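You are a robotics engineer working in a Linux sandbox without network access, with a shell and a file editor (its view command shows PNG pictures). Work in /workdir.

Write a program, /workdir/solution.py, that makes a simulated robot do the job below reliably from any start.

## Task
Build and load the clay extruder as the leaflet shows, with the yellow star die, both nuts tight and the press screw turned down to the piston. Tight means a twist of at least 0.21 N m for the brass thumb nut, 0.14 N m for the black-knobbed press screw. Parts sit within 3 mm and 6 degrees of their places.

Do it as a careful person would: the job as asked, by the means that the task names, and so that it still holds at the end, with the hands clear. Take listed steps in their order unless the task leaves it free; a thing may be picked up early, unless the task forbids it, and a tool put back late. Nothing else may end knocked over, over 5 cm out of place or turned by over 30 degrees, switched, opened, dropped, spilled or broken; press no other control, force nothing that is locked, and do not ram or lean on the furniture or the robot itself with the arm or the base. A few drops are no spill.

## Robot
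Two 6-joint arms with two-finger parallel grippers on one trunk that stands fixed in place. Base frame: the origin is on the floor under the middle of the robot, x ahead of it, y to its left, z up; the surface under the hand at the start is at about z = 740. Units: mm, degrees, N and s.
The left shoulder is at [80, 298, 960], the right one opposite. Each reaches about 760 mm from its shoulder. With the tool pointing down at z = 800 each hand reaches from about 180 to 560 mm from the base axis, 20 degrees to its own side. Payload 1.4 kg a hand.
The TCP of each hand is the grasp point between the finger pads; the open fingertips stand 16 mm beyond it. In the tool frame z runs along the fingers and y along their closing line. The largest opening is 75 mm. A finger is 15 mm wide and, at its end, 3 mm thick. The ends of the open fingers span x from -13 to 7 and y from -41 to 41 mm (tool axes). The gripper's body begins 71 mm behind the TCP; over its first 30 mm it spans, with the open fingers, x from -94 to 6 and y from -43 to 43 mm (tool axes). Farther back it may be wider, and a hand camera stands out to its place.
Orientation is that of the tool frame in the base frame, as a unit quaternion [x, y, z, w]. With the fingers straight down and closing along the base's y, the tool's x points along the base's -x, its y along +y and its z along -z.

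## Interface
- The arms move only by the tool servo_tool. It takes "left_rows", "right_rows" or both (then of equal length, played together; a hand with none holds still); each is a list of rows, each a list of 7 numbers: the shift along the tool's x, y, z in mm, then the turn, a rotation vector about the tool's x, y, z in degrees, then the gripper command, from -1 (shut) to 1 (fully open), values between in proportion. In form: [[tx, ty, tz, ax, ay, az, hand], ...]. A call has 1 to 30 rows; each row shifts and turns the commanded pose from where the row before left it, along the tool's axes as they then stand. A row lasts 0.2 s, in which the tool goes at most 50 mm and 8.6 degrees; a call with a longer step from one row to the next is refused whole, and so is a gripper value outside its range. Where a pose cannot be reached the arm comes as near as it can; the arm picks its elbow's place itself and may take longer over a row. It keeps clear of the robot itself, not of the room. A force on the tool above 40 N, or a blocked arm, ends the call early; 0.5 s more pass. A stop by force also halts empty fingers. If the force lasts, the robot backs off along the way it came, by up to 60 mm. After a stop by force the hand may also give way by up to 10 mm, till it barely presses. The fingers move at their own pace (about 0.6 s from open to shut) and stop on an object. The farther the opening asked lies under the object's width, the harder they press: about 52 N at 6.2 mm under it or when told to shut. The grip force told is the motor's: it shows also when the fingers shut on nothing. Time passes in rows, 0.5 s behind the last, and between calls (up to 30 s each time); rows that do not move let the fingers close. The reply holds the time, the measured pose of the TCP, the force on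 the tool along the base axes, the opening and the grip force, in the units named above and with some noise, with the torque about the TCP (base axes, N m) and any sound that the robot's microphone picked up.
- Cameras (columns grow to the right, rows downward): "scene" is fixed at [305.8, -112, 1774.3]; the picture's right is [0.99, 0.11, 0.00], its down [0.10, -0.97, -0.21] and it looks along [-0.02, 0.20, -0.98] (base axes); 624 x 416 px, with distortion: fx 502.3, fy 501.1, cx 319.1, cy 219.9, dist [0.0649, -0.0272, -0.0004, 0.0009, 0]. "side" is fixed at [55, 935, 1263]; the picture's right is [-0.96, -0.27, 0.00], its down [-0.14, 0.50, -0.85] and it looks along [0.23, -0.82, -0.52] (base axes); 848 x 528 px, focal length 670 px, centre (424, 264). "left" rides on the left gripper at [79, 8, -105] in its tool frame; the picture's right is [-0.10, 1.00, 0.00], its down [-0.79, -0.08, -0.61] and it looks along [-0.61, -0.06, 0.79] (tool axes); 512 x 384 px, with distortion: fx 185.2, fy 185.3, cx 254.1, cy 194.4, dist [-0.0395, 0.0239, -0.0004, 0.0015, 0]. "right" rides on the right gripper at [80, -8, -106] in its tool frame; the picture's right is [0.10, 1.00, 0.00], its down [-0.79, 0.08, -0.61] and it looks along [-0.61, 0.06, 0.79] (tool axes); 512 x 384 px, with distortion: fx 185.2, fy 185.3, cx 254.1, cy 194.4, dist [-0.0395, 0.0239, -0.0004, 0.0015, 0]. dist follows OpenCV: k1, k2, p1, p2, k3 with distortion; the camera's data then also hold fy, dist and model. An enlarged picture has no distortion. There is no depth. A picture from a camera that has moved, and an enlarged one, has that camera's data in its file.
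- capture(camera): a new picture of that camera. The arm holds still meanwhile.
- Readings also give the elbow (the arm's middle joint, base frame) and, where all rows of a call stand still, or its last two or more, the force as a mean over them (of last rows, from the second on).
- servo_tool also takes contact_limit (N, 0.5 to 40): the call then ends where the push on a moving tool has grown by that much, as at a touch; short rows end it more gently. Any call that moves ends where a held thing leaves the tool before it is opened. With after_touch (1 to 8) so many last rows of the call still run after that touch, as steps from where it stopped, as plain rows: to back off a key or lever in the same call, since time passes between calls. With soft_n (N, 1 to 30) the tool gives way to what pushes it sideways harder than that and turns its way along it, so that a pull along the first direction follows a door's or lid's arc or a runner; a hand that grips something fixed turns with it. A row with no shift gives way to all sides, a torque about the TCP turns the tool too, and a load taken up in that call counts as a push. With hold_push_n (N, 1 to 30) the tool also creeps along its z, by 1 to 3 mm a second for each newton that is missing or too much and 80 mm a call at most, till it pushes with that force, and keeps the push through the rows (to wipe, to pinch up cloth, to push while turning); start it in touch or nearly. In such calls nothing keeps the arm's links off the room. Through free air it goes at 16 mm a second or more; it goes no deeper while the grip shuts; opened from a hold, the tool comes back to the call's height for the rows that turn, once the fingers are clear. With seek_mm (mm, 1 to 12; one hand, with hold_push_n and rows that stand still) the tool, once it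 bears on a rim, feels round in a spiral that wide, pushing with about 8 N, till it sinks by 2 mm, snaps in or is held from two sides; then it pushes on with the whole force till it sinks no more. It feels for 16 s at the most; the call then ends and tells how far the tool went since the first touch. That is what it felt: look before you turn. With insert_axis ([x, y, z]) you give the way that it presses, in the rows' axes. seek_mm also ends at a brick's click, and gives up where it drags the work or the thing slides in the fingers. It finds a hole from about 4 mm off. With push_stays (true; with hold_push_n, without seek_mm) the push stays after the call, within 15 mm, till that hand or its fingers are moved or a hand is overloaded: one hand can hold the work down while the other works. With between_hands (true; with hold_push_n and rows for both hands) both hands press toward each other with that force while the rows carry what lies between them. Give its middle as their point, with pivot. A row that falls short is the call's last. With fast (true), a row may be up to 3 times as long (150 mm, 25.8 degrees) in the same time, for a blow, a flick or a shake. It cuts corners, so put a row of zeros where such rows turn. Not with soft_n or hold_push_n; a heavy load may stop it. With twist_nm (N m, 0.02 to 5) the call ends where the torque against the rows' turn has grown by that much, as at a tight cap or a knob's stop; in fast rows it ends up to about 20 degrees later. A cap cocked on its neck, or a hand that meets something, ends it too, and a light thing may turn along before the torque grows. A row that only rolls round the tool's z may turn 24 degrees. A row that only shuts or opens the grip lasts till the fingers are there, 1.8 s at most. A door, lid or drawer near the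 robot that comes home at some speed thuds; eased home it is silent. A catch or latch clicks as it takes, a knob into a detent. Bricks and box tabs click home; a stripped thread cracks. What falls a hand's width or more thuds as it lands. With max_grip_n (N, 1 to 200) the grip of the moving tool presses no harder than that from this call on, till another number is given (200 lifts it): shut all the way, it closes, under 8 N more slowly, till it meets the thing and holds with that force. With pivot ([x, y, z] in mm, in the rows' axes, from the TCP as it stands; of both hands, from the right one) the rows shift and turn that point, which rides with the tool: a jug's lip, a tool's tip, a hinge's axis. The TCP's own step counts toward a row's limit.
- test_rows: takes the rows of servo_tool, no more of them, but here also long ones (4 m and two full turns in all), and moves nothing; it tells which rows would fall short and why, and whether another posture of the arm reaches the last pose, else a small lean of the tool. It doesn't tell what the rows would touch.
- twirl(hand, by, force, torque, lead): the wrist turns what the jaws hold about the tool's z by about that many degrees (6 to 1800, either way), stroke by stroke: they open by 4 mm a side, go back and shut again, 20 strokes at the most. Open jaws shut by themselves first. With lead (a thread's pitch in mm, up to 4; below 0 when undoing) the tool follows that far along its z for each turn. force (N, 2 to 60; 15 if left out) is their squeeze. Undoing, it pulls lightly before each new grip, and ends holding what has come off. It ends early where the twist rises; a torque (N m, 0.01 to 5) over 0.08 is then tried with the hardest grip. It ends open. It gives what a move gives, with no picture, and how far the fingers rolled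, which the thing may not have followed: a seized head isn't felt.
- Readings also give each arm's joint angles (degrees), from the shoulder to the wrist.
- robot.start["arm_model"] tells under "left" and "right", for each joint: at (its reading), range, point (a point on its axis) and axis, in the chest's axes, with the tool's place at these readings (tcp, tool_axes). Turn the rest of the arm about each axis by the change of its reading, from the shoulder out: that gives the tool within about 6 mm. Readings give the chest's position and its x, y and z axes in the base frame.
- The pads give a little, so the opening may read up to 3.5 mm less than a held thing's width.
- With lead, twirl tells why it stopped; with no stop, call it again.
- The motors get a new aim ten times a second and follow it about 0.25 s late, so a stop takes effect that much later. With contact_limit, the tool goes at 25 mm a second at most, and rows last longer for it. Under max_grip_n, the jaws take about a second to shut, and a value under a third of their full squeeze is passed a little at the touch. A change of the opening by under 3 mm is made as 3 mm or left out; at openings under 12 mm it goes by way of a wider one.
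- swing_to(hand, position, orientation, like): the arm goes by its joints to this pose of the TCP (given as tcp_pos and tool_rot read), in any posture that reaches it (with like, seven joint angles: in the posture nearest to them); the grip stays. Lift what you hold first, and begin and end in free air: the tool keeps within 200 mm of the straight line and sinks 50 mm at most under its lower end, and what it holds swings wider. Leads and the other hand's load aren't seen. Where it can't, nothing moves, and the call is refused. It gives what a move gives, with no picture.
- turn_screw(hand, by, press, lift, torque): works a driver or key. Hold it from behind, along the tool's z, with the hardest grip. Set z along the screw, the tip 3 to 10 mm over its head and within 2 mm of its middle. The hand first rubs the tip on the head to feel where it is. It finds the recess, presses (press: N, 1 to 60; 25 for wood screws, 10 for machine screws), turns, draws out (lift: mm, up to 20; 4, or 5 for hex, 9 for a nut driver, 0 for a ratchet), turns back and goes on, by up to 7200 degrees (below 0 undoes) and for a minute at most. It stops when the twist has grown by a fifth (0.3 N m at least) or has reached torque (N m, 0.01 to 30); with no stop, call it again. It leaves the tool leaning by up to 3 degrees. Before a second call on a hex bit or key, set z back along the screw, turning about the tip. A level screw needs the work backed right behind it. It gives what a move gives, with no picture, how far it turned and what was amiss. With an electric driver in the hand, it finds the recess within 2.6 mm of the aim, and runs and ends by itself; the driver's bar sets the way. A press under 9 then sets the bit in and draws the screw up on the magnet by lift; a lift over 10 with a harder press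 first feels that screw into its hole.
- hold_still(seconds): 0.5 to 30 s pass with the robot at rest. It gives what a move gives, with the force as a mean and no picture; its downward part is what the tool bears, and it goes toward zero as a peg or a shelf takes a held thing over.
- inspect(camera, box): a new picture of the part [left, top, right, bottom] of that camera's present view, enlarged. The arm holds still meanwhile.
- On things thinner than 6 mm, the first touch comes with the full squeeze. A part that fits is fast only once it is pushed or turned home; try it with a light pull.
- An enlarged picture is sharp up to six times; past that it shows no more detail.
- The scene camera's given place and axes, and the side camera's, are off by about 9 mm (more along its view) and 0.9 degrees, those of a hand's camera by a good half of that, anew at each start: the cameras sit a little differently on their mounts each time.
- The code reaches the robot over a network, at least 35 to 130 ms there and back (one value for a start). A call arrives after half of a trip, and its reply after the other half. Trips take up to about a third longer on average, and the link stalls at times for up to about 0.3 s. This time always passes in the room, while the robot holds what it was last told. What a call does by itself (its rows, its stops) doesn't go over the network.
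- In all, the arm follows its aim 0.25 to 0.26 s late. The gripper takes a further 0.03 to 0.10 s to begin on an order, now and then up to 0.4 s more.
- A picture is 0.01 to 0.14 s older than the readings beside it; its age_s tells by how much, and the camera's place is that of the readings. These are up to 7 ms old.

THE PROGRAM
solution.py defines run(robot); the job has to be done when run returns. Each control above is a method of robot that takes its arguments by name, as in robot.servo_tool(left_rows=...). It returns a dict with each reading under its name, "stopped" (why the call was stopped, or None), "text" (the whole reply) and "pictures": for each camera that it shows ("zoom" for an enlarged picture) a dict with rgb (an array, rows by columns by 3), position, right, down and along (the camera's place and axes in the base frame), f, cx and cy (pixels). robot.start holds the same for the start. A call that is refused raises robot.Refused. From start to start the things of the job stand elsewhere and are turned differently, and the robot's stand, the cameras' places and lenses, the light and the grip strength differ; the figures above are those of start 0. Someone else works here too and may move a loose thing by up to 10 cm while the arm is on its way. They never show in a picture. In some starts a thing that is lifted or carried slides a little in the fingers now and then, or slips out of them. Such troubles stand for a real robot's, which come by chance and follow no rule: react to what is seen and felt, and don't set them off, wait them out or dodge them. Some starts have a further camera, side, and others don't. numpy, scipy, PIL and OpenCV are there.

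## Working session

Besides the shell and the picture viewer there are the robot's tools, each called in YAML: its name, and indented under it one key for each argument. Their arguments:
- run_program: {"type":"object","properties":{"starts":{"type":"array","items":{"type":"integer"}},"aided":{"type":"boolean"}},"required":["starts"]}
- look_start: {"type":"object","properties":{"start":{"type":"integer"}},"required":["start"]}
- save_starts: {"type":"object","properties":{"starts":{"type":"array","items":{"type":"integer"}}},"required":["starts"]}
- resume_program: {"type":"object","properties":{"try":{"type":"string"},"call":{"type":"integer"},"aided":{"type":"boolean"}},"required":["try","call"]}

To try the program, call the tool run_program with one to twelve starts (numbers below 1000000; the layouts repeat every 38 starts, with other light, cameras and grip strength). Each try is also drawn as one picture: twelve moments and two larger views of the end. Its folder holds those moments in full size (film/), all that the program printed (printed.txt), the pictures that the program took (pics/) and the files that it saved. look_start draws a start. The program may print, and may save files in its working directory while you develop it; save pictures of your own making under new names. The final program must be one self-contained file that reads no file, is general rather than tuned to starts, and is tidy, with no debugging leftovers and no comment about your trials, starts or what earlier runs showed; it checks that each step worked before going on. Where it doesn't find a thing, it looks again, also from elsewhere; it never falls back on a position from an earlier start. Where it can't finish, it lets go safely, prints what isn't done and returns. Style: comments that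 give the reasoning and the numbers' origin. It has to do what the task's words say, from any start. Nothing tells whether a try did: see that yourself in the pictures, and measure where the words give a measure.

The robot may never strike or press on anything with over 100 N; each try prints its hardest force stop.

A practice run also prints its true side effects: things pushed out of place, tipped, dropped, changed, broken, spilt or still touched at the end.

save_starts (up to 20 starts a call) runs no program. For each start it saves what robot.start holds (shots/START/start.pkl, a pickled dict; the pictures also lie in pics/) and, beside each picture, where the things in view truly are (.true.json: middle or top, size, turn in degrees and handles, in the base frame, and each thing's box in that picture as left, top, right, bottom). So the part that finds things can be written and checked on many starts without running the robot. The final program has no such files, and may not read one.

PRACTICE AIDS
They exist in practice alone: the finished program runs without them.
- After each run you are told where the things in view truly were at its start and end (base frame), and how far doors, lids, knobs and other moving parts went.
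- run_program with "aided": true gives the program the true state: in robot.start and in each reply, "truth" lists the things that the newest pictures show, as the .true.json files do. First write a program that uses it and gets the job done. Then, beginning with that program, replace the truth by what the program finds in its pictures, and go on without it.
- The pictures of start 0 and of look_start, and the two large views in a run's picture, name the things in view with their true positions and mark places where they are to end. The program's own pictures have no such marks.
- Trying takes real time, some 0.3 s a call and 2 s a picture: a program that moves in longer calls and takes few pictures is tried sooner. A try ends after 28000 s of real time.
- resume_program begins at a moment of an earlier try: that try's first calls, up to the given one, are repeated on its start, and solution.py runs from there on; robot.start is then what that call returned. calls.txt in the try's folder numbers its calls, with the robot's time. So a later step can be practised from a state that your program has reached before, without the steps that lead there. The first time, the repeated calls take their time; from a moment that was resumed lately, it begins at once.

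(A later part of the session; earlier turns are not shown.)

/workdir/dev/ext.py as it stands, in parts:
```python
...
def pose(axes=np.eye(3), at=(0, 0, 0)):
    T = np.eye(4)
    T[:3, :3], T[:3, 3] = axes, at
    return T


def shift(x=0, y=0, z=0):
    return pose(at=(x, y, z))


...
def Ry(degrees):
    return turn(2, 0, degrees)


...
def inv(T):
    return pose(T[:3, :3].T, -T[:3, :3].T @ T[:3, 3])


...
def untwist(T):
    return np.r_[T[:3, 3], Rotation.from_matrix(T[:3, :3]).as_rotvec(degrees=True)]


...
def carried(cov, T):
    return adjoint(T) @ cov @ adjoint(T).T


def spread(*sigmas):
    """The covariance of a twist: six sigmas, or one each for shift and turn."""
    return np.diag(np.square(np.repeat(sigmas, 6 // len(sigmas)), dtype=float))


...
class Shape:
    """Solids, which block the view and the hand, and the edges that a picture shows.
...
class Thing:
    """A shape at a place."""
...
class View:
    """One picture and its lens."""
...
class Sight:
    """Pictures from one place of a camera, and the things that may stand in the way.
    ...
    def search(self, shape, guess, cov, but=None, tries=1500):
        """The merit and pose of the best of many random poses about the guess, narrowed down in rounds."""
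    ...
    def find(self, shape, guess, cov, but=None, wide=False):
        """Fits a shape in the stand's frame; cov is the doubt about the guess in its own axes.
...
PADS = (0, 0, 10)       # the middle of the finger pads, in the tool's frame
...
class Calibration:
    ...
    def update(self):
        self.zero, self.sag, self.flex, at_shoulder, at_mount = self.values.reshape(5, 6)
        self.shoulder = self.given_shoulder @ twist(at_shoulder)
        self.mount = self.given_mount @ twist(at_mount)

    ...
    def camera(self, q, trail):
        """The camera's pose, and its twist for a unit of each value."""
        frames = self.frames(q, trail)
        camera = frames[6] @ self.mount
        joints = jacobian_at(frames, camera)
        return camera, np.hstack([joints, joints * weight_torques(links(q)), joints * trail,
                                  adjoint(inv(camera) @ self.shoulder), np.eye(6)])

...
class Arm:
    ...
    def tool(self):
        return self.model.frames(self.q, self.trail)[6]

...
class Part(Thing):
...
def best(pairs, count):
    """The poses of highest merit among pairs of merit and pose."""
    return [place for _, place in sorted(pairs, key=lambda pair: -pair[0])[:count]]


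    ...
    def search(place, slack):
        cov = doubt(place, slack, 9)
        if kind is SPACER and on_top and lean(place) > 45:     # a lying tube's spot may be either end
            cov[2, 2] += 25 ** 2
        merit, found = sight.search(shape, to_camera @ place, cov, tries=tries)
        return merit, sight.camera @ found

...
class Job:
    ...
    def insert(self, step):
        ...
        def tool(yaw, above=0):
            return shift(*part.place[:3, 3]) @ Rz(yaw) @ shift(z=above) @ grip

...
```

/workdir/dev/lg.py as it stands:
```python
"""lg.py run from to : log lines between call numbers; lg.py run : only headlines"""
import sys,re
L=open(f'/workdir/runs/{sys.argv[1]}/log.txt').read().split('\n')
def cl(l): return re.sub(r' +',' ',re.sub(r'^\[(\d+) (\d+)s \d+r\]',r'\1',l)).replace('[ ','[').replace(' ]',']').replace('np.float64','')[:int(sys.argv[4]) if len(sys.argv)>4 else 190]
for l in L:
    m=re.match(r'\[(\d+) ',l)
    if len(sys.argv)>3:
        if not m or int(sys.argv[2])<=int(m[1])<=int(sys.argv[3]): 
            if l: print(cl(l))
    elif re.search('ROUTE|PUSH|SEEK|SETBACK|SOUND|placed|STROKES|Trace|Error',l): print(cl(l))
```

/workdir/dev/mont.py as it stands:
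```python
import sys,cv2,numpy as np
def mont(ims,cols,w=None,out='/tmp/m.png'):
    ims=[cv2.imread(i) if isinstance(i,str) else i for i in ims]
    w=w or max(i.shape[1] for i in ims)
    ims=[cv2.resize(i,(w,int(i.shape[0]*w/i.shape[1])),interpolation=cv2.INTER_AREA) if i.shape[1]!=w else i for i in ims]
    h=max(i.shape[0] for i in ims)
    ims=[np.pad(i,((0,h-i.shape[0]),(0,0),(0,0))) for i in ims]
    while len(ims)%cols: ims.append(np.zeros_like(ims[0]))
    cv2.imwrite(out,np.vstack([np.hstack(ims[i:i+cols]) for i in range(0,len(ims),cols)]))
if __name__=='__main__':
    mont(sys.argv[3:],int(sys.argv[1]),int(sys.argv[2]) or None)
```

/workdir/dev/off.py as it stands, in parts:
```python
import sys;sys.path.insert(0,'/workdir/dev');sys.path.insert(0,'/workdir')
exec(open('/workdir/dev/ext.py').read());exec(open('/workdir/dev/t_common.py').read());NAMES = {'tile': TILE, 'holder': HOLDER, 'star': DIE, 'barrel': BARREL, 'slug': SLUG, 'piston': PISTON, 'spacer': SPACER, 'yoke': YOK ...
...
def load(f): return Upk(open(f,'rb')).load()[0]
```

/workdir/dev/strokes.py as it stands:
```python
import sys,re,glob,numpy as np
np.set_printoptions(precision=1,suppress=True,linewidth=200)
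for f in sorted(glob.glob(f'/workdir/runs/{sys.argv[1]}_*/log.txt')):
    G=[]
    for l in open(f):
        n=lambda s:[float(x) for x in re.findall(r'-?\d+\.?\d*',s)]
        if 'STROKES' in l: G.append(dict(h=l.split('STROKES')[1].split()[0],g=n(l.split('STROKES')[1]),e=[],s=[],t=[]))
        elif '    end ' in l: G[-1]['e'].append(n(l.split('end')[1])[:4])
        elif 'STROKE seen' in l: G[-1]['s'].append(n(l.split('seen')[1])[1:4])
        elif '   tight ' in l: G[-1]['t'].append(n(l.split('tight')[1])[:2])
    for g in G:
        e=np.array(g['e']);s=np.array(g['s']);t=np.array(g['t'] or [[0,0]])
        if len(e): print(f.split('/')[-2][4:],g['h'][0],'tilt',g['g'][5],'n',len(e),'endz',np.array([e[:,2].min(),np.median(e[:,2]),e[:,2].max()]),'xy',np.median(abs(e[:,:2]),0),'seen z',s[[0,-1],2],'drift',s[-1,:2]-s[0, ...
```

View /tmp/m.png

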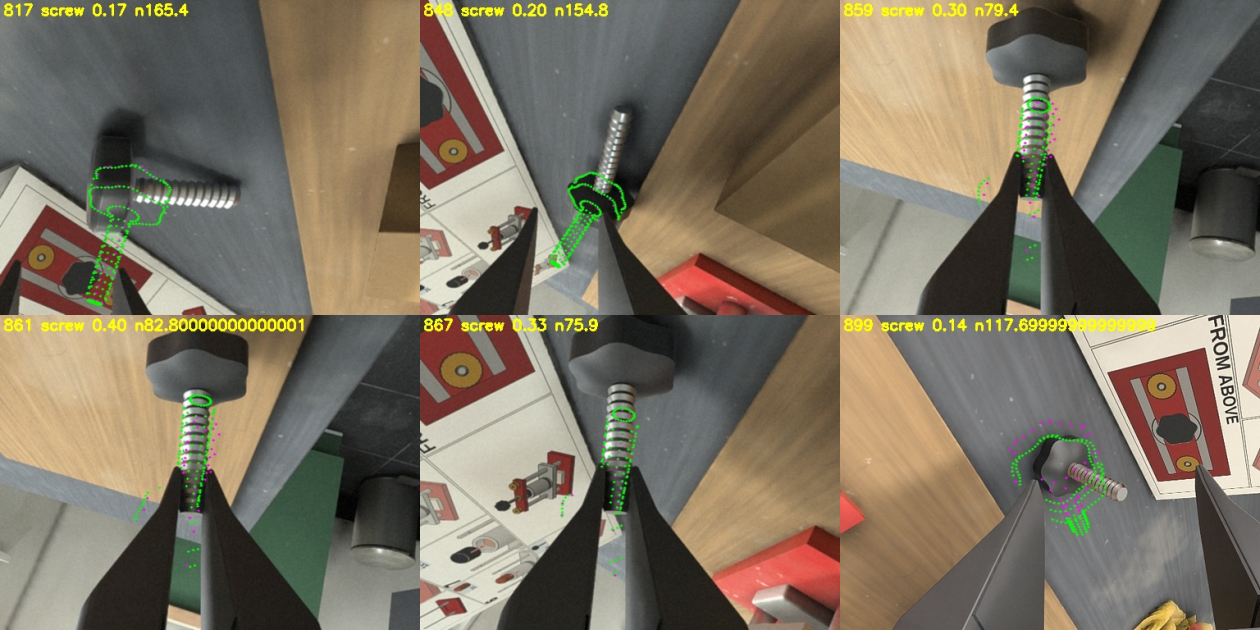

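```bash
cd /workdir && f=runs/046_start90/fits; python3 dev/mont.py 3 420 $f/0817_227*jpg $f/0848_232*jpg $f/0848_233*jpg runs/046_start90/film/*.png 2>&1 | tail -1; ls runs/046_start90/film; ls runs/046_start90/pics | tail -150 | head -60 | tr '\n' ' '; python3 dev/mont.py 3 420 $f/0817_227*jpg $f/0848_232*jpg $f/0848_233*jpg
```

```text
00_0s.png
01_64s.png
02_115s.png
03_169s.png
04_296s.png
05_454s.png
06_698s.png
07_917s.png
08_1132s.png
09_1325s.png
10_1637s.png
11_1979s.png
645_zoom.json 645_zoom.png 653_zoom.json 653_zoom.png 658_zoom.json 658_zoom.png 687_zoom.json 687_zoom.png 690_zoom.json 690_zoom.png 705_zoom.json 705_zoom.png 706_zoom.json 706_zoom.png 707_zoom.json 707_zoom.png 725_zoom.json 725_zoom.png 726_zoom.json 726_zoom.png 729_zoom.json 729_zoom.png 732_zoom.json 732_zoom.png 738_zoom.json 738_zoom.png 745_zoom.json 745_zoom.png 753_zoom.json 753_zoom.png 760_zoom.json 760_zoom.png 767_zoom.json 767_zoom.png 772_zoom.json 772_zoom.png 778_zoom.json 778_zoom.png 783_zoom.json 783_zoom.png 788_zoom.json 788_zoom.png 793_zoom.json 793_zoom.png 800_zoom.json 800_zoom.png 805_zoom.json 805_zoom.png 811_zoom.json 811_zoom.png 818_zoom.json 818_zoom.png 825_zoom.json 825_zoom.png 831_zoom.json 831_zoom.png 838_zoom.json 838_zoom.png 845_zoom.json 845_zoom.png 
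```

View /tmp/m.png

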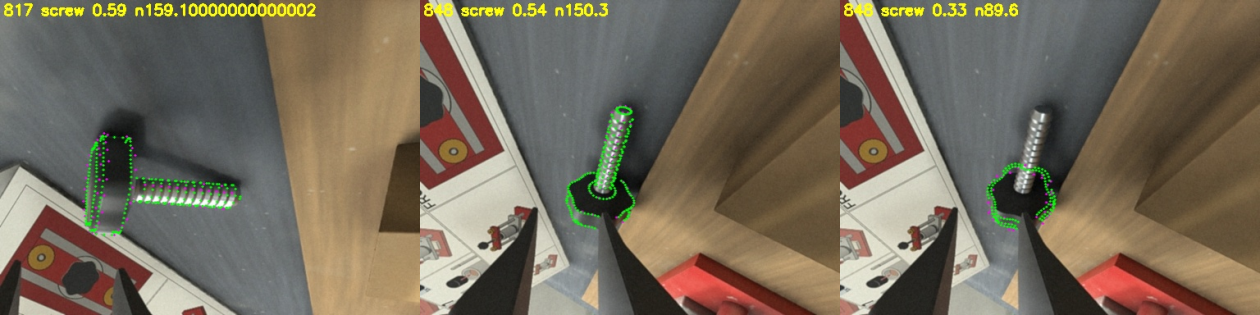

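```bash
cd /workdir && cat > /tmp/hs.py <<'E'
import glob,re,sys,numpy as np,collections
D=collections.defaultdict(list)
for f in sorted(sum([glob.glob(f'/workdir/runs/{n}_*/log.txt') for n in sys.argv[1:]],[])):
    name=None
    for l in open(f):
        m=re.search(r'ROUTE (\D+) (left|right) [\d.]+ ([\d.]+)',l)
        if m: name=m[1]+' '+m[3]
        m=re.search(r'^\[(\d+) .*  hand ([\d.]+) ([\d.]+) ([\d.]+) \[(.*?)\] choice (\d)',l)
        if m:
            v=np.array(m[5].split(),float)
            D[name].append((max(float(m[3]),float(m[4])),int(m[6]),v,f.split('/')[-2],m[1]))
for k,r in sorted(D.items()):
    s=np.array([x[0] for x in r]); print(k,len(r),'scores',np.percentile(s,[0,5,25,50]).round(2),'low',[(x[0],x[3][:3]+x[3][9:],x[4]) for x in r if x[0]<.45][:6])
    print('     slid',[(x[2][[0,2,4]].round().astype(int).tolist(),x[3][:3]+x[3][9:],x[4]) for x in r if x[1]==2 or x[1]==1 and np.abs(x[2]).max()>6][:10])
E
python3 /tmp/hs.py 040 046; grep -h SETBACK runs/0{36,40,46}_*/log.txt | sed 's/^[^]]*] //' | cut -c1-70 | sed 's/row [0-9]*/row/' | sort | uniq -c | sort -rn
```

```text
barrel 55 52 scores [0.5  0.58 0.68 0.74] low []
     slid []
clay slug 38 49 scores [0.49 0.52 0.56 0.59] low []
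     slid [([2, 1, 0], '04652', '282'), ([1, 2, 1], '04683', '253'), ([1, 2, 0], '04690', '282')]
die holder 58 33 scores [0.5  0.52 0.62 0.65] low []
     slid [([2, 4, -1], '04049', '132'), ([3, 7, 0], '0406', '201'), ([3, 6, -5], '0406', '213'), ([2, 4, -1], '04680', '130'), ([2, 7, -1], '04690', '147'), ([2, 7, -1], '04690', '149')]
piston 38.6 46 scores [0.44 0.46 0.5  0.53] low [(0.44, '04682', '341')]
     slid []
press screw 11.0 10 scores [0.34 0.34 0.38 0.5 ] low [(0.37, '04046', '847'), (0.34, '04690', '859'), (0.4, '04690', '861'), (0.34, '04690', '867')]
     slid [([4, -6, 4], '04643', '822'), ([4, -7, 3], '04643', '824'), ([-1, -4, 6], '04683', '837'), ([-1, 3, -4], '04690', '861')]
press screw 14.3 5 scores [0.18 0.18 0.18 0.22] low [(0.36, '04045', '861'), (0.22, '04049', '789'), (0.18, '04052', '823'), (0.41, '04652', '851'), (0.18, '04687', '777')]
     slid []
press screw 44.0 50 scores [0.36 0.48 0.53 0.59] low [(0.36, '04677', '815'), (0.37, '04680', '191')]
     slid [([2, 0, 0], '04050', '801'), ([1, 0, 0], '04050', '803'), ([-1, -3, -1], '04682', '884')]
spacer 15.6 50 scores [0.55 0.61 0.68 0.73] low []
     slid [([0, 3, 1], '04046', '355'), ([6, 10, 0], '04680', '408'), ([6, 10, 0], '04680', '410'), ([-3, -3, -1], '04683', '331')]
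thumb nut 29 46 scores [0.45 0.66 0.74 0.78] low []
     slid []
white tile 50 49 scores [0.29 0.3  0.4  0.48] low [(0.42, '04038', '77'), (0.29, '04040', '77'), (0.32, '04043', '79'), (0.35, '04045', '78'), (0.3, '04046', '79'), (0.34, '04049', '77')]
     slid [([4, -3, -8], '04051', '78')]
yellow star die 46 46 scores [0.48 0.55 0.61 0.67] low []
     slid []
yoke 36 28 scores [0.62 0.66 0.68 0.7 ] low []
     slid [([1, 6, -3], '0406', '698')]
     22 SETBACK the left arm was stopped: stopped in row (left hand): the ar
     12 SETBACK something is in the left hand's way
     11 SETBACK the left arm was stopped: stopped in row (left hand): the he
      7 SETBACK no hand gets at the die holder
      6 SETBACK the yellow star die is not where it was
      5 SETBACK no hand gets at the press screw
      4 SETBACK the right arm was stopped: stopped in row (right hand): the 
      3 SETBACK the fingers missed the thumb nut
      2 SETBACK this die is not the yellow one
      2 SETBACK the white tile does not sit right
      2 SETBACK the thumb nut is not where it was
      2 SETBACK the spacer does not come into a good grip
      2 SETBACK the right hand is caught
      2 SETBACK the press screw does not catch its thread
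      2 SETBACK the die holder jams
      2 SETBACK something is in the right hand's way
      2 SETBACK a pose is out of reach
      1 SETBACK the yoke does not go in
      1 SETBACK the yellow star die is not to be seen
      1 SETBACK the white tile is not where it was
      1 SETBACK the thumb nut is not to be seen
      1 SETBACK the thumb nut does not get tight
      1 SETBACK the thumb nut does not catch its thread
      1 SETBACK the spacer slid off its seat
      1 SETBACK the press screw is not where it was
      1 SETBACK the press screw does not come into a good grip
      1 SETBACK the piston is not to be seen
      1 SETBACK the left hand is caught
      1 SETBACK the left arm was stopped: stopped in row (left hand): the f
      1 SETBACK the fingers missed the press screw
      1 SETBACK the die holder is not where it was
      1 SETBACK the clay slug is not where it was
      1 SETBACK the barrel jams
      1 SETBACK the barrel is not where it was
```

```bash
cd /workdir && g(){ ls runs/$1/fits/$2_*jpg | head -1; }; python3 dev/mont.py 4 320 $(g 040_start49 0789) $(g 040_start52 0823) $(g 046_start87 0777) $(g 040_start45 0861) $(g 046_start52 0851) $(g 046_start77 0815) $(g 040_start46 0847) $(g 046_start80 0191) $(g 040_start40 0077) $(g 040_start43 0079) $(g 046_start43 0824) $(g 046_start80 0410)
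```

```text
(no output)
```

View /tmp/m.png

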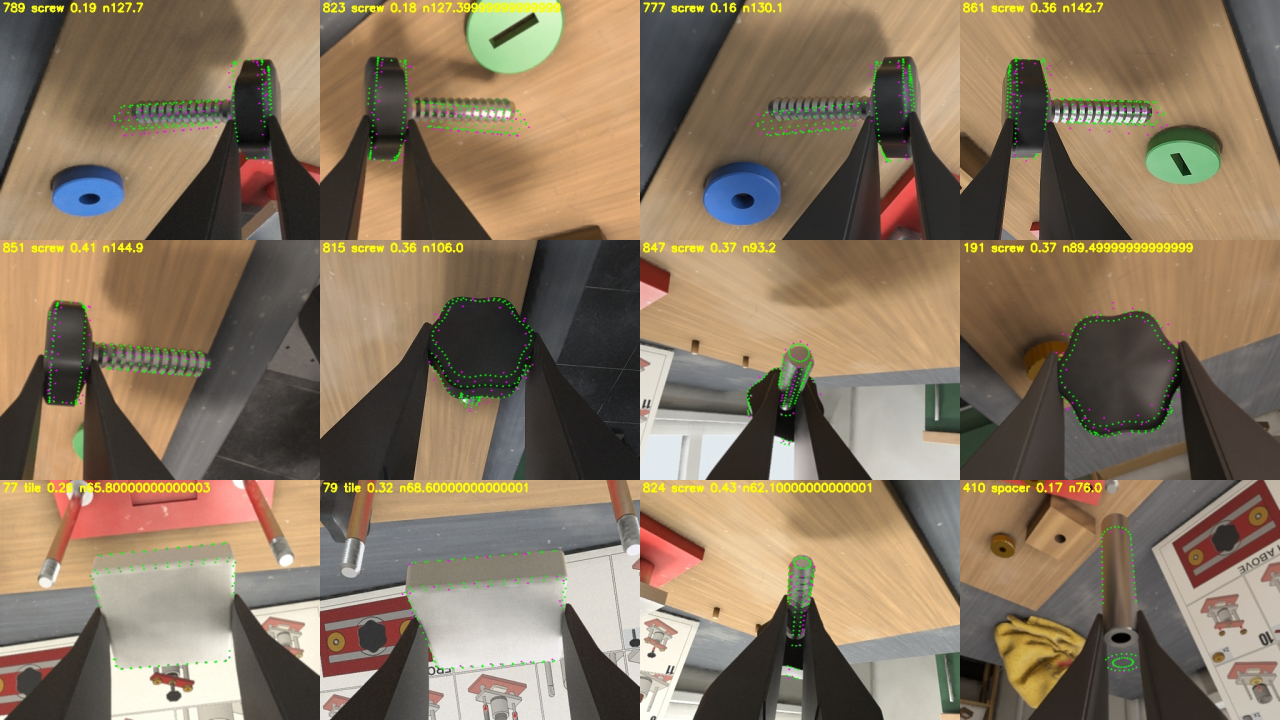

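```bash
cd /workdir && grep -a "placed press screw\|placed die holder" runs/046_*/log.txt | sed 's/runs.046_//; s/.log.txt//' | awk '{print}' | cut -c1-150 | grep -a "screw\|2\.[0-9]* " | head -16; n=$(grep -a "is caught" runs/046_start52/log.txt | sed 's/^\[\([0-9]*\).*/\1/'); python3 dev/lg.py 046_start52 $((n-22)) $((n+25)) 170 | grep -v "change\|drift"; python3 dev/strokes.py 046 | tail -40 | cut -c1-200
```

```text
start43:[870 1481s 2629r] placed press screw 55.9 0.61 302.0 [ -0.36   0.56  -0.56   0.18   0.42 -23.45]
start52:[902 1482s 2611r] placed press screw 56.7 0.59 331.6 [-1.9  -1.39  1.05 -0.11  0.4   4.66]
start76:[840 1412s 2614r] placed press screw 56.6 0.61 289.8 [ -0.26   0.77  -0.18   0.56   0.5  -52.46]
start77:[882 1396s 2538r] placed press screw 56.8 0.55 301.8 [ -0.31   0.59  -0.56   0.48   0.56 -18.23]
start79:[848 1359s 2670r] placed press screw 56.6 0.67 304.8 [-1.46 -0.66  0.13 -0.25  0.56 17.33]
start80:[159 232s 318r] placed die holder 71.6 0.56 392.4 [   0.74    0.04   -0.05   -0.48    0.51 -179.94]
start80:[835 1336s 2481r] placed press screw 56.5 0.64 300.0 [-1.31 -0.15 -0.15  0.49  0.78 52.72]
start82:[181 243s 390r] placed die holder 71.7 0.68 396.8 [  2.66  -0.69   0.48   0.4   -0.46 179.83]
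start82:[902 1526s 2975r] placed press screw 55.7 0.67 304.0 [-4.34 -2.14  0.56 -0.28  1.34 31.88]
start83:[880 1450s 2624r] placed press screw 55.4 0.62 296.6 [  0.42  -0.37  -1.45   0.42   0.35 -22.27]
start85:[953 1473s 2753r] placed press screw 55.7 0.64 289.6 [ -0.76   0.99   0.07   0.24   0.63 -63.74]
start87:[819 1331s 2654r] placed press screw 56.0 0.64 291.6 [-1.08  1.35  0.13  0.73  0.3   0.82]
start92:[144 196s 275r] placed die holder 71.6 0.67 382.8 [  1.18   0.95   0.96   0.63  -0.3  179.75]
start92:[852 1390s 2701r] placed press screw 55.6 0.62 289.4 [-0.57  1.02 -0.08  0.87  0.49 -9.6 ]
635 tight 0.43 -29.57 26.9 [2.4 -2. 0.1] [0.06 -0.03 0.37]
636 tight 0.42 -30.53 26.9 [-1. -0.6 0.4] [0.2 -0.06 0.48]
637 tight 0.54 -30.96 26.9 [2.9 -0.6 0.6] [-0.15 -0.09 0.4]
640 CHECKPOINT thumb nut
642 ROUTE thumb nut left 1.94 29 [-5. 0. 21.75 0. -30. 0.] [-4.25 -54.21 168.84] True
645 measure thumb nut 0.58 91.8 [1.63 1.65 -0.22] 0.69
651 settled 5 [0.47 -1.6 1.67 0.11 -0.12 -0.04]
653 settled 0 [1.24 -1.06 -0.65 -0.06 -0.13 -0.03]
654 gripped 29 26.9 [-0.86 -0.9 1.24 0.05 -0.14 0.01]
657 SETBACK the left hand is caught
662 hand 26.9 0.76 0.77 [-3.86 0. 1.36 0.66 0.38 -0.49] choice 0 [0.76, 0.77] foot [-3.71 -0.31 1.32]
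682 scene stand 0.73 1989.9 [-0.8 1.3 -0.12 -0.13 -0.03 -0.04]
682 SURVEY [('press screw', array([122., -194., 9.]), 90), ('thumb nut', array([-115., -289., 0.]), 0)] 2
682 ROUTE thumb nut left 2.02 29 [-5. 0. 21.75 0. -30. 0.] [-5.74 -54.01 167.05] True
start43 l tilt -30.0 n 18 endz [-1.7 -0.9  0.7] xy [1.  1.5] seen z [143.7 137.3] drift [-0.7 -0.4] tight 27 0.49 -24.0
start43 r tilt -60.0 n 18 endz [-2.8 -0.6  1.3] xy [1.3 2.9] seen z [144.8 137.5] drift [-3.8  2.9] tight 22 0.5 -20.0
start43 l tilt -45.0 n 18 endz [-3.7 -1.2  1. ] xy [1.9 4.4] seen z [136.4 127.3] drift [-0.5 -1. ] tight 15 0.37 -14.0
start52 l tilt -22.5 n 19 endz [-3.5 -0.4  4.9] xy [0.9 0.7] seen z [142.9 137.2] drift [-1.5  0.7] tight 34 0.54 -31.0
start52 l tilt -37.5 n 18 endz [-1.4 -0.2  0.8] xy [0.3 0.8] seen z [145.3 138. ] drift [-1.3 -0.8] tight 16 0.51 -14.0
start52 l tilt -45.0 n 18 endz [-2.2  0.5  1.7] xy [2.4 3.2] seen z [135.4 126.8] drift [-1.  -1.9] tight 14 0.39 -13.0
start76 l tilt -0.0 n 18 endz [-1.5  0.3  0.9] xy [0.1 0.8] seen z [145.8 138.8] drift [0.2 1.1] tight 37 0.51 -34.0
start76 l tilt -7.5 n 19 endz [-5.2  0.   2.4] xy [0.6 2.4] seen z [145.  137.7] drift [-0.9  0.2] tight 13 0.49 -10.0
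start76 l tilt -7.5 n 18 endz [-1.7 -0.8  1.4] xy [0.6 1.6] seen z [138.1 128.2] drift [0.3 2.4] tight 13 0.36 -11.0
start77 l tilt -22.5 n 18 endz [-3.8 -0.7  1.3] xy [0.5 0.7] seen z [146. 138.] drift [0.6 0.5] tight 19 0.54 -16.0
start77 r tilt -22.5 n 18 endz [-5.2 -1.4  1.3] xy [0.9 0.6] seen z [145.6 138.3] drift [-1.4  0.7] tight 14 0.5 -11.0
start77 l tilt -37.5 n 18 endz [-2.6 -0.5  3.5] xy [1.4 3. ] seen z [136.5 127.4] drift [ 0.  -0.1] tight 14 0.56 -12.0
start79 l tilt -7.5 n 18 endz [-2.1 -0.2  0.7] xy [0.7 1.2] seen z [145.1 137.4] drift [0.2 0.4] tight 23 0.49 -20.0
start79 r tilt -22.5 n 18 endz [-2.2 -0.6  0.7] xy [1.2 0.4] seen z [144.6 138.2] drift [-0.6 -0.1] tight 38 0.49 -35.0
start79 l tilt -22.5 n 18 endz [-2.1 -1.   0.4] xy [0.5 1.8] seen z [138.2 128.1] drift [-0.9 -1.4] tight 14 0.55 -11.0
start80 l tilt -7.5 n 18 endz [-2.2 -0.9  0.8] xy [1.3 1.8] seen z [145.4 138. ] drift [0.7 3.1] tight 23 0.5 -20.0
start80 r tilt -22.5 n 18 endz [-3.5 -0.   1.5] xy [0.8 0.6] seen z [145.9 138.4] drift [-0.5  0.3] tight 30 0.5 -27.0
start80 l tilt -22.5 n 18 endz [-2.  -0.3  1.4] xy [1.  1.9] seen z [138.9 127.6] drift [-0.3  0.3] tight 15 0.51 -12.0
start82 l tilt -22.5 n 18 endz [-2.9  0.1  3.6] xy [0.3 1.7] seen z [146.4 136.9] drift [-3.7 -0.4] tight 35 0.49 -32.0
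start82 r tilt -60.0 n 18 endz [-1.7  0.7  4.2] xy [0.8 1.5] seen z [144.4 137.9] drift [ 1.2 -0.5] tight 22 0.48 -20.0
start82 l tilt -45.0 n 18 endz [-3.8 -1.5  0.2] xy [2.8 1.1] seen z [135.7 125.6] drift [-0.8  0.7] tight 14 0.59 -12.0
start83 l tilt -30.0 n 19 endz [-4.8 -1.1  1.4] xy [0.5 0.9] seen z [145.1 137.5] drift [-0.7  0.5] tight 19 0.53 -16.0
start83 r tilt -60.0 n 19 endz [-2.9 -1.2  0.3] xy [1.8 3.4] seen z [145.9 139.3] drift [-2.   0.7] tight 40 0.54 -39.0
start83 l tilt -45.0 n 18 endz [-6.8 -3.  -0.5] xy [1.8 1.4] seen z [136.4 126.4] drift [-0.2  0.1] tight 15 0.52 -13.0
start85 l tilt -0.0 n 19 endz [-1.6  0.1  2.8] xy [0.2 0.6] seen z [145.1 138.1] drift [1.  1.6] tight 20 0.49 -17.0
start85 l tilt -7.5 n 19 endz [-3.3 -0.5  2.6] xy [1.1 2.7] seen z [145.4 139. ] drift [0.7 0.8] tight 38 0.51 -35.0
start85 l tilt -15.0 n 18 endz [-3.7 -1.7  0.2] xy [2.1 3.7] seen z [138.3 128.1] drift [-0.4 -0.9] tight 16 0.4 -14.0
start87 l tilt -15.0 n 18 endz [-2.8 -0.6  0.4] xy [0.4 0.7] seen z [144.7 137.3] drift [-0.5 -0.8] tight 20 0.49 -17.0
start87 r tilt -37.5 n 18 endz [-4.  -0.3  0.7] xy [1.3 1.5] seen z [144.9 137.6] drift [-0.7 -0.9] tight 17 0.51 -15.0
start87 l tilt -30.0 n 18 endz [-4.3 -0.7  1.1] xy [0.6 1.3] seen z [137.7 127.6] drift [ 0.2 -0.6] tight 16 0.4 -14.0
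start90 l tilt -22.5 n 18 endz [-4.2 -0.7  2. ] xy [0.6 1.1] seen z [144.5 138.1] drift [-1.2  0.2] tight 20 0.5 -17.0
start90 l tilt -37.5 n 18 endz [-3.  -1.1  2. ] xy [0.9 1.3] seen z [145.1 138.3] drift [-0.8  0.6] tight 17 0.5 -15.0
start92 l tilt -22.5 n 18 endz [-4.4 -0.8  1.2] xy [0.2 0.8] seen z [145.3 138. ] drift [-0.4 -0.6] tight 20 0.5 -17.0
start92 l tilt -30.0 n 19 endz [-4.8 -0.2  2.4] xy [0.3 1.3] seen z [145.4 138.8] drift [0.2 0.1] tight 37 0.51 -34.0
start92 l tilt -30.0 n 18 endz [-5.7 -1.6  3. ] xy [0.5 3.3] seen z [138.8 128.2] drift [-0.9 -1.4] tight 7 0.5 -5.0
```

```bash
cd /workdir && cat dev/off.py && cat > /tmp/tsw.py <<'E'
import sys,glob,re,pickle,os
sys.path.insert(0,'/workdir/dev')
from ext import *
import ext
cv2.setNumThreads(1)
np.set_printoptions(precision=2,suppress=True,linewidth=200)
K={k.name.split()[-1]:k for k in vars(ext).values() if isinstance(k,Kind)}
def mk(d):
    vs=[]
    for png,f,c in d['views']:
        vs.append(View(dict(rgb=cv2.imdecode(png,1),f=f,cx=c[0]+.5,cy=c[1]+.5,right=[1,0,0],down=[0,1,0],along=[0,0,1],position=[0,0,0])))
    hid=[]
    for sol,pl in d['hid']:
        ss=[]
        for n,v in sol:
            o=object.__new__(getattr(ext,n)); o.__dict__.update(v); ss.append(o)
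        hid.append(Thing(Shape(*ss),pl))
    return Sight(vs,d['camera'],d['doubt'],hid)
for f in sorted(sum([glob.glob(f'/workdir/runs/{n}_*/log.txt') for n in sys.argv[1:]],[])):
    for l in open(f):
        m=re.search(r'^\[(\d+) .*  hand ([\d.]+) ([\d.]+) ([\d.]+) \[(.*?)\] choice (\d)',l)
        if m and max(float(m[3]),float(m[4]))<.47:
            p=sorted(glob.glob(os.path.dirname(f)+f'/fits/{int(m[1]):04d}_*.pkl'),key=lambda s:int(s.split('_')[-2]))[0]
            d=pickle.load(open(p,'rb')); s=mk(d); kind=K[d['name']]; tool=s.hiders[-1].place; gr=inv(tool)@d['guess']
            pads=inv(gr)@shift(*PADS); cov=d['cov']+carried(spread(3,.1,3,.1,5,.1),pads)
            places=[tool@gr@pads@Ry(a)@inv(pads) for a in range(24,337,12)]
            c=[s.search(kind.shape,inv(s.camera)@T,cov,tries=200) for T in places]
            fs=[s.find(kind.shape,s.camera@T,cov,wide=True) for T in best(c,2)]
            b=max(fs,key=evidence)
            print(f.split('/')[-2],m[1],d['name'],m[3],m[4],round(d['fit'][3]),'swung %.2f n%d'%(b.score,b.count),untwist(inv(pads)@inv(tool@gr)@b.pose@pads).round(),flush=True)
E
python3 /tmp/tsw.py 040 046
```

```text
import sys;sys.path.insert(0,'/workdir/dev');sys.path.insert(0,'/workdir')
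exec(open('/workdir/dev/ext.py').read());exec(open('/workdir/dev/t_common.py').read());NAMES = {'tile': TILE, 'holder': HOLDER, 'star': DIE, 'barrel': BARREL, 'slug': SLUG, 'piston': PISTON, 'spacer': SPACER, 'yoke': YOKE, 'nut': NUT, 'screw': SCREW}
from mont import mont
def load(f): return Upk(open(f,'rb')).load()[0]
040_start38 77 tile 0.39 0.42 63 swung 0.42 n69 [   3.    0.    7.    0. -178.    0.]
040_start38 280 piston 0.45 0.45 83 swung 0.33 n87 [  6.   0.  -4.  -0. -18.   1.]
040_start40 77 tile 0.29 0.29 66 swung 0.34 n60 [  4.  -0.   8.   0. 154.   1.]
040_start43 79 tile 0.32 0.32 69 swung 0.24 n65 [   4.    1.    2.   -0. -107.    0.]
040_start44 78 tile 0.45 0.46 69 swung 0.28 n58 [  7.   1.  -1.  -1. 132.   0.]
040_start44 88 tile 0.44 0.45 69 swung 0.28 n55 [  1.   2.  -1.   0. -51.   1.]
040_start45 78 tile 0.35 0.34 66 swung 0.33 n68 [  1.   0.  -4.   1. -10.   0.]
040_start45 861 screw 0.36 0.31 143 swung 0.38 n145 [-9. -2.  8.  2. 23. -1.]
040_start46 79 tile 0.3 0.3 63 swung 0.28 n60 [ -3.  -0.  -2.  -0. 147.  -0.]
040_start46 847 screw 0.37 0.37 93 swung 0.47 n81 [-10.  -1.   4.  12.  16. -11.]
040_start49 77 tile 0.33 0.34 69 swung 0.25 n56 [  6.   2.  -1.   0. -41.  -0.]
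040_start49 789 screw 0.19 0.22 128 swung 0.26 n134 [  3.   4.   7.  -1. -14.   2.]
040_start50 77 tile 0.32 0.34 66 swung 0.36 n53 [ -4.  -0.   2.  -1. 149.   1.]
040_start51 78 tile 0.29 0.35 69 swung 0.35 n66 [  1.   1.   7.   0. 144.   1.]
040_start51 80 tile 0.33 0.37 69 swung 0.29 n58 [  7.   1.  -0.  -0. -34.  -0.]
040_start52 77 tile 0.31 0.3 70 swung 0.29 n63 [  4.   2.   5.  -1. -79.  -1.]
040_start52 823 screw 0.18 0.18 127 swung 0.23 n70 [  -5.   -1.   -3.    0. -120.   -1.]
040_start53 77 tile 0.4 0.4 69 swung 0.39 n70 [  4.   1.   9.   0. 179.  -0.]
040_start53 747 nut 0.45 0.45 108 swung 0.57 n73 [  5.  -1.   2.   1. 179.   1.]
046_start43 77 tile 0.42 0.42 71 swung 0.30 n38 [  1.   1.  -1.  -0. 117.  -0.]
046_start43 87 tile 0.45 0.46 71 swung 0.27 n44 [  4.   2.   5.   0. -87.  -1.]
046_start52 77 tile 0.31 0.33 64 swung 0.31 n69 [  5.  -1.   3.   1. 168.  -1.]
046_start52 851 screw 0.41 0.41 145 swung 0.47 n127 [-15.  -3.   7.   0.  72.   0.]
046_start76 82 tile 0.42 0.43 69 swung 0.43 n70 [   2.    1.    7.   -1. -179.    2.]
046_start77 85 tile 0.46 0.46 70 swung 0.36 n67 [  6.   1.   3.   2. 136.   0.]
046_start77 95 tile 0.46 0.46 69 swung 0.42 n60 [ -0.   1.   6.   0. 134.   0.]
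046_start77 815 screw 0.36 0.36 106 swung 0.37 n86 [ -1.  -1.  -2. -17.  56.  17.]
046_start79 78 tile 0.29 0.29 69 swung 0.33 n62 [  3.   1.   3.   0. 159.   2.]
046_start80 84 tile 0.42 0.43 64 swung 0.40 n66 [   3.    0.    8.   -0. -179.    1.]
046_start80 191 screw 0.37 0.37 89 swung 0.45 n86 [ -3.  -0.  -2.  14.  35. -28.]
046_start80 345 piston 0.46 0.46 88 swung 0.33 n86 [  8.   1.  -1.  -0. -57.   0.]
046_start82 341 piston 0.44 0.44 92 swung 0.43 n92 [-1.  1.  1.  0. -0.  1.]
046_start85 78 tile 0.43 0.44 64 swung 0.43 n65 [  2.  -0.  10.  -1. 179.   2.]
046_start87 77 tile 0.35 0.34 67 swung 0.30 n61 [  2.  -0.   3.   1. 118.   1.]
046_start87 777 screw 0.16 0.18 130 swung 0.21 n135 [-8.  2.  0. -2. 38.  0.]
046_start90 859 screw 0.3 0.34 79 swung 0.66 n67 [  5.  -1.  -2.  -4. -68.  -1.]
046_start90 861 screw 0.3 0.4 87 swung 0.65 n59 [  3.  -1.   1.   2. -65.   0.]
046_start90 867 screw 0.33 0.34 76 swung 0.44 n114 [ 1.  1. 10. -9. 50.  4.]
```

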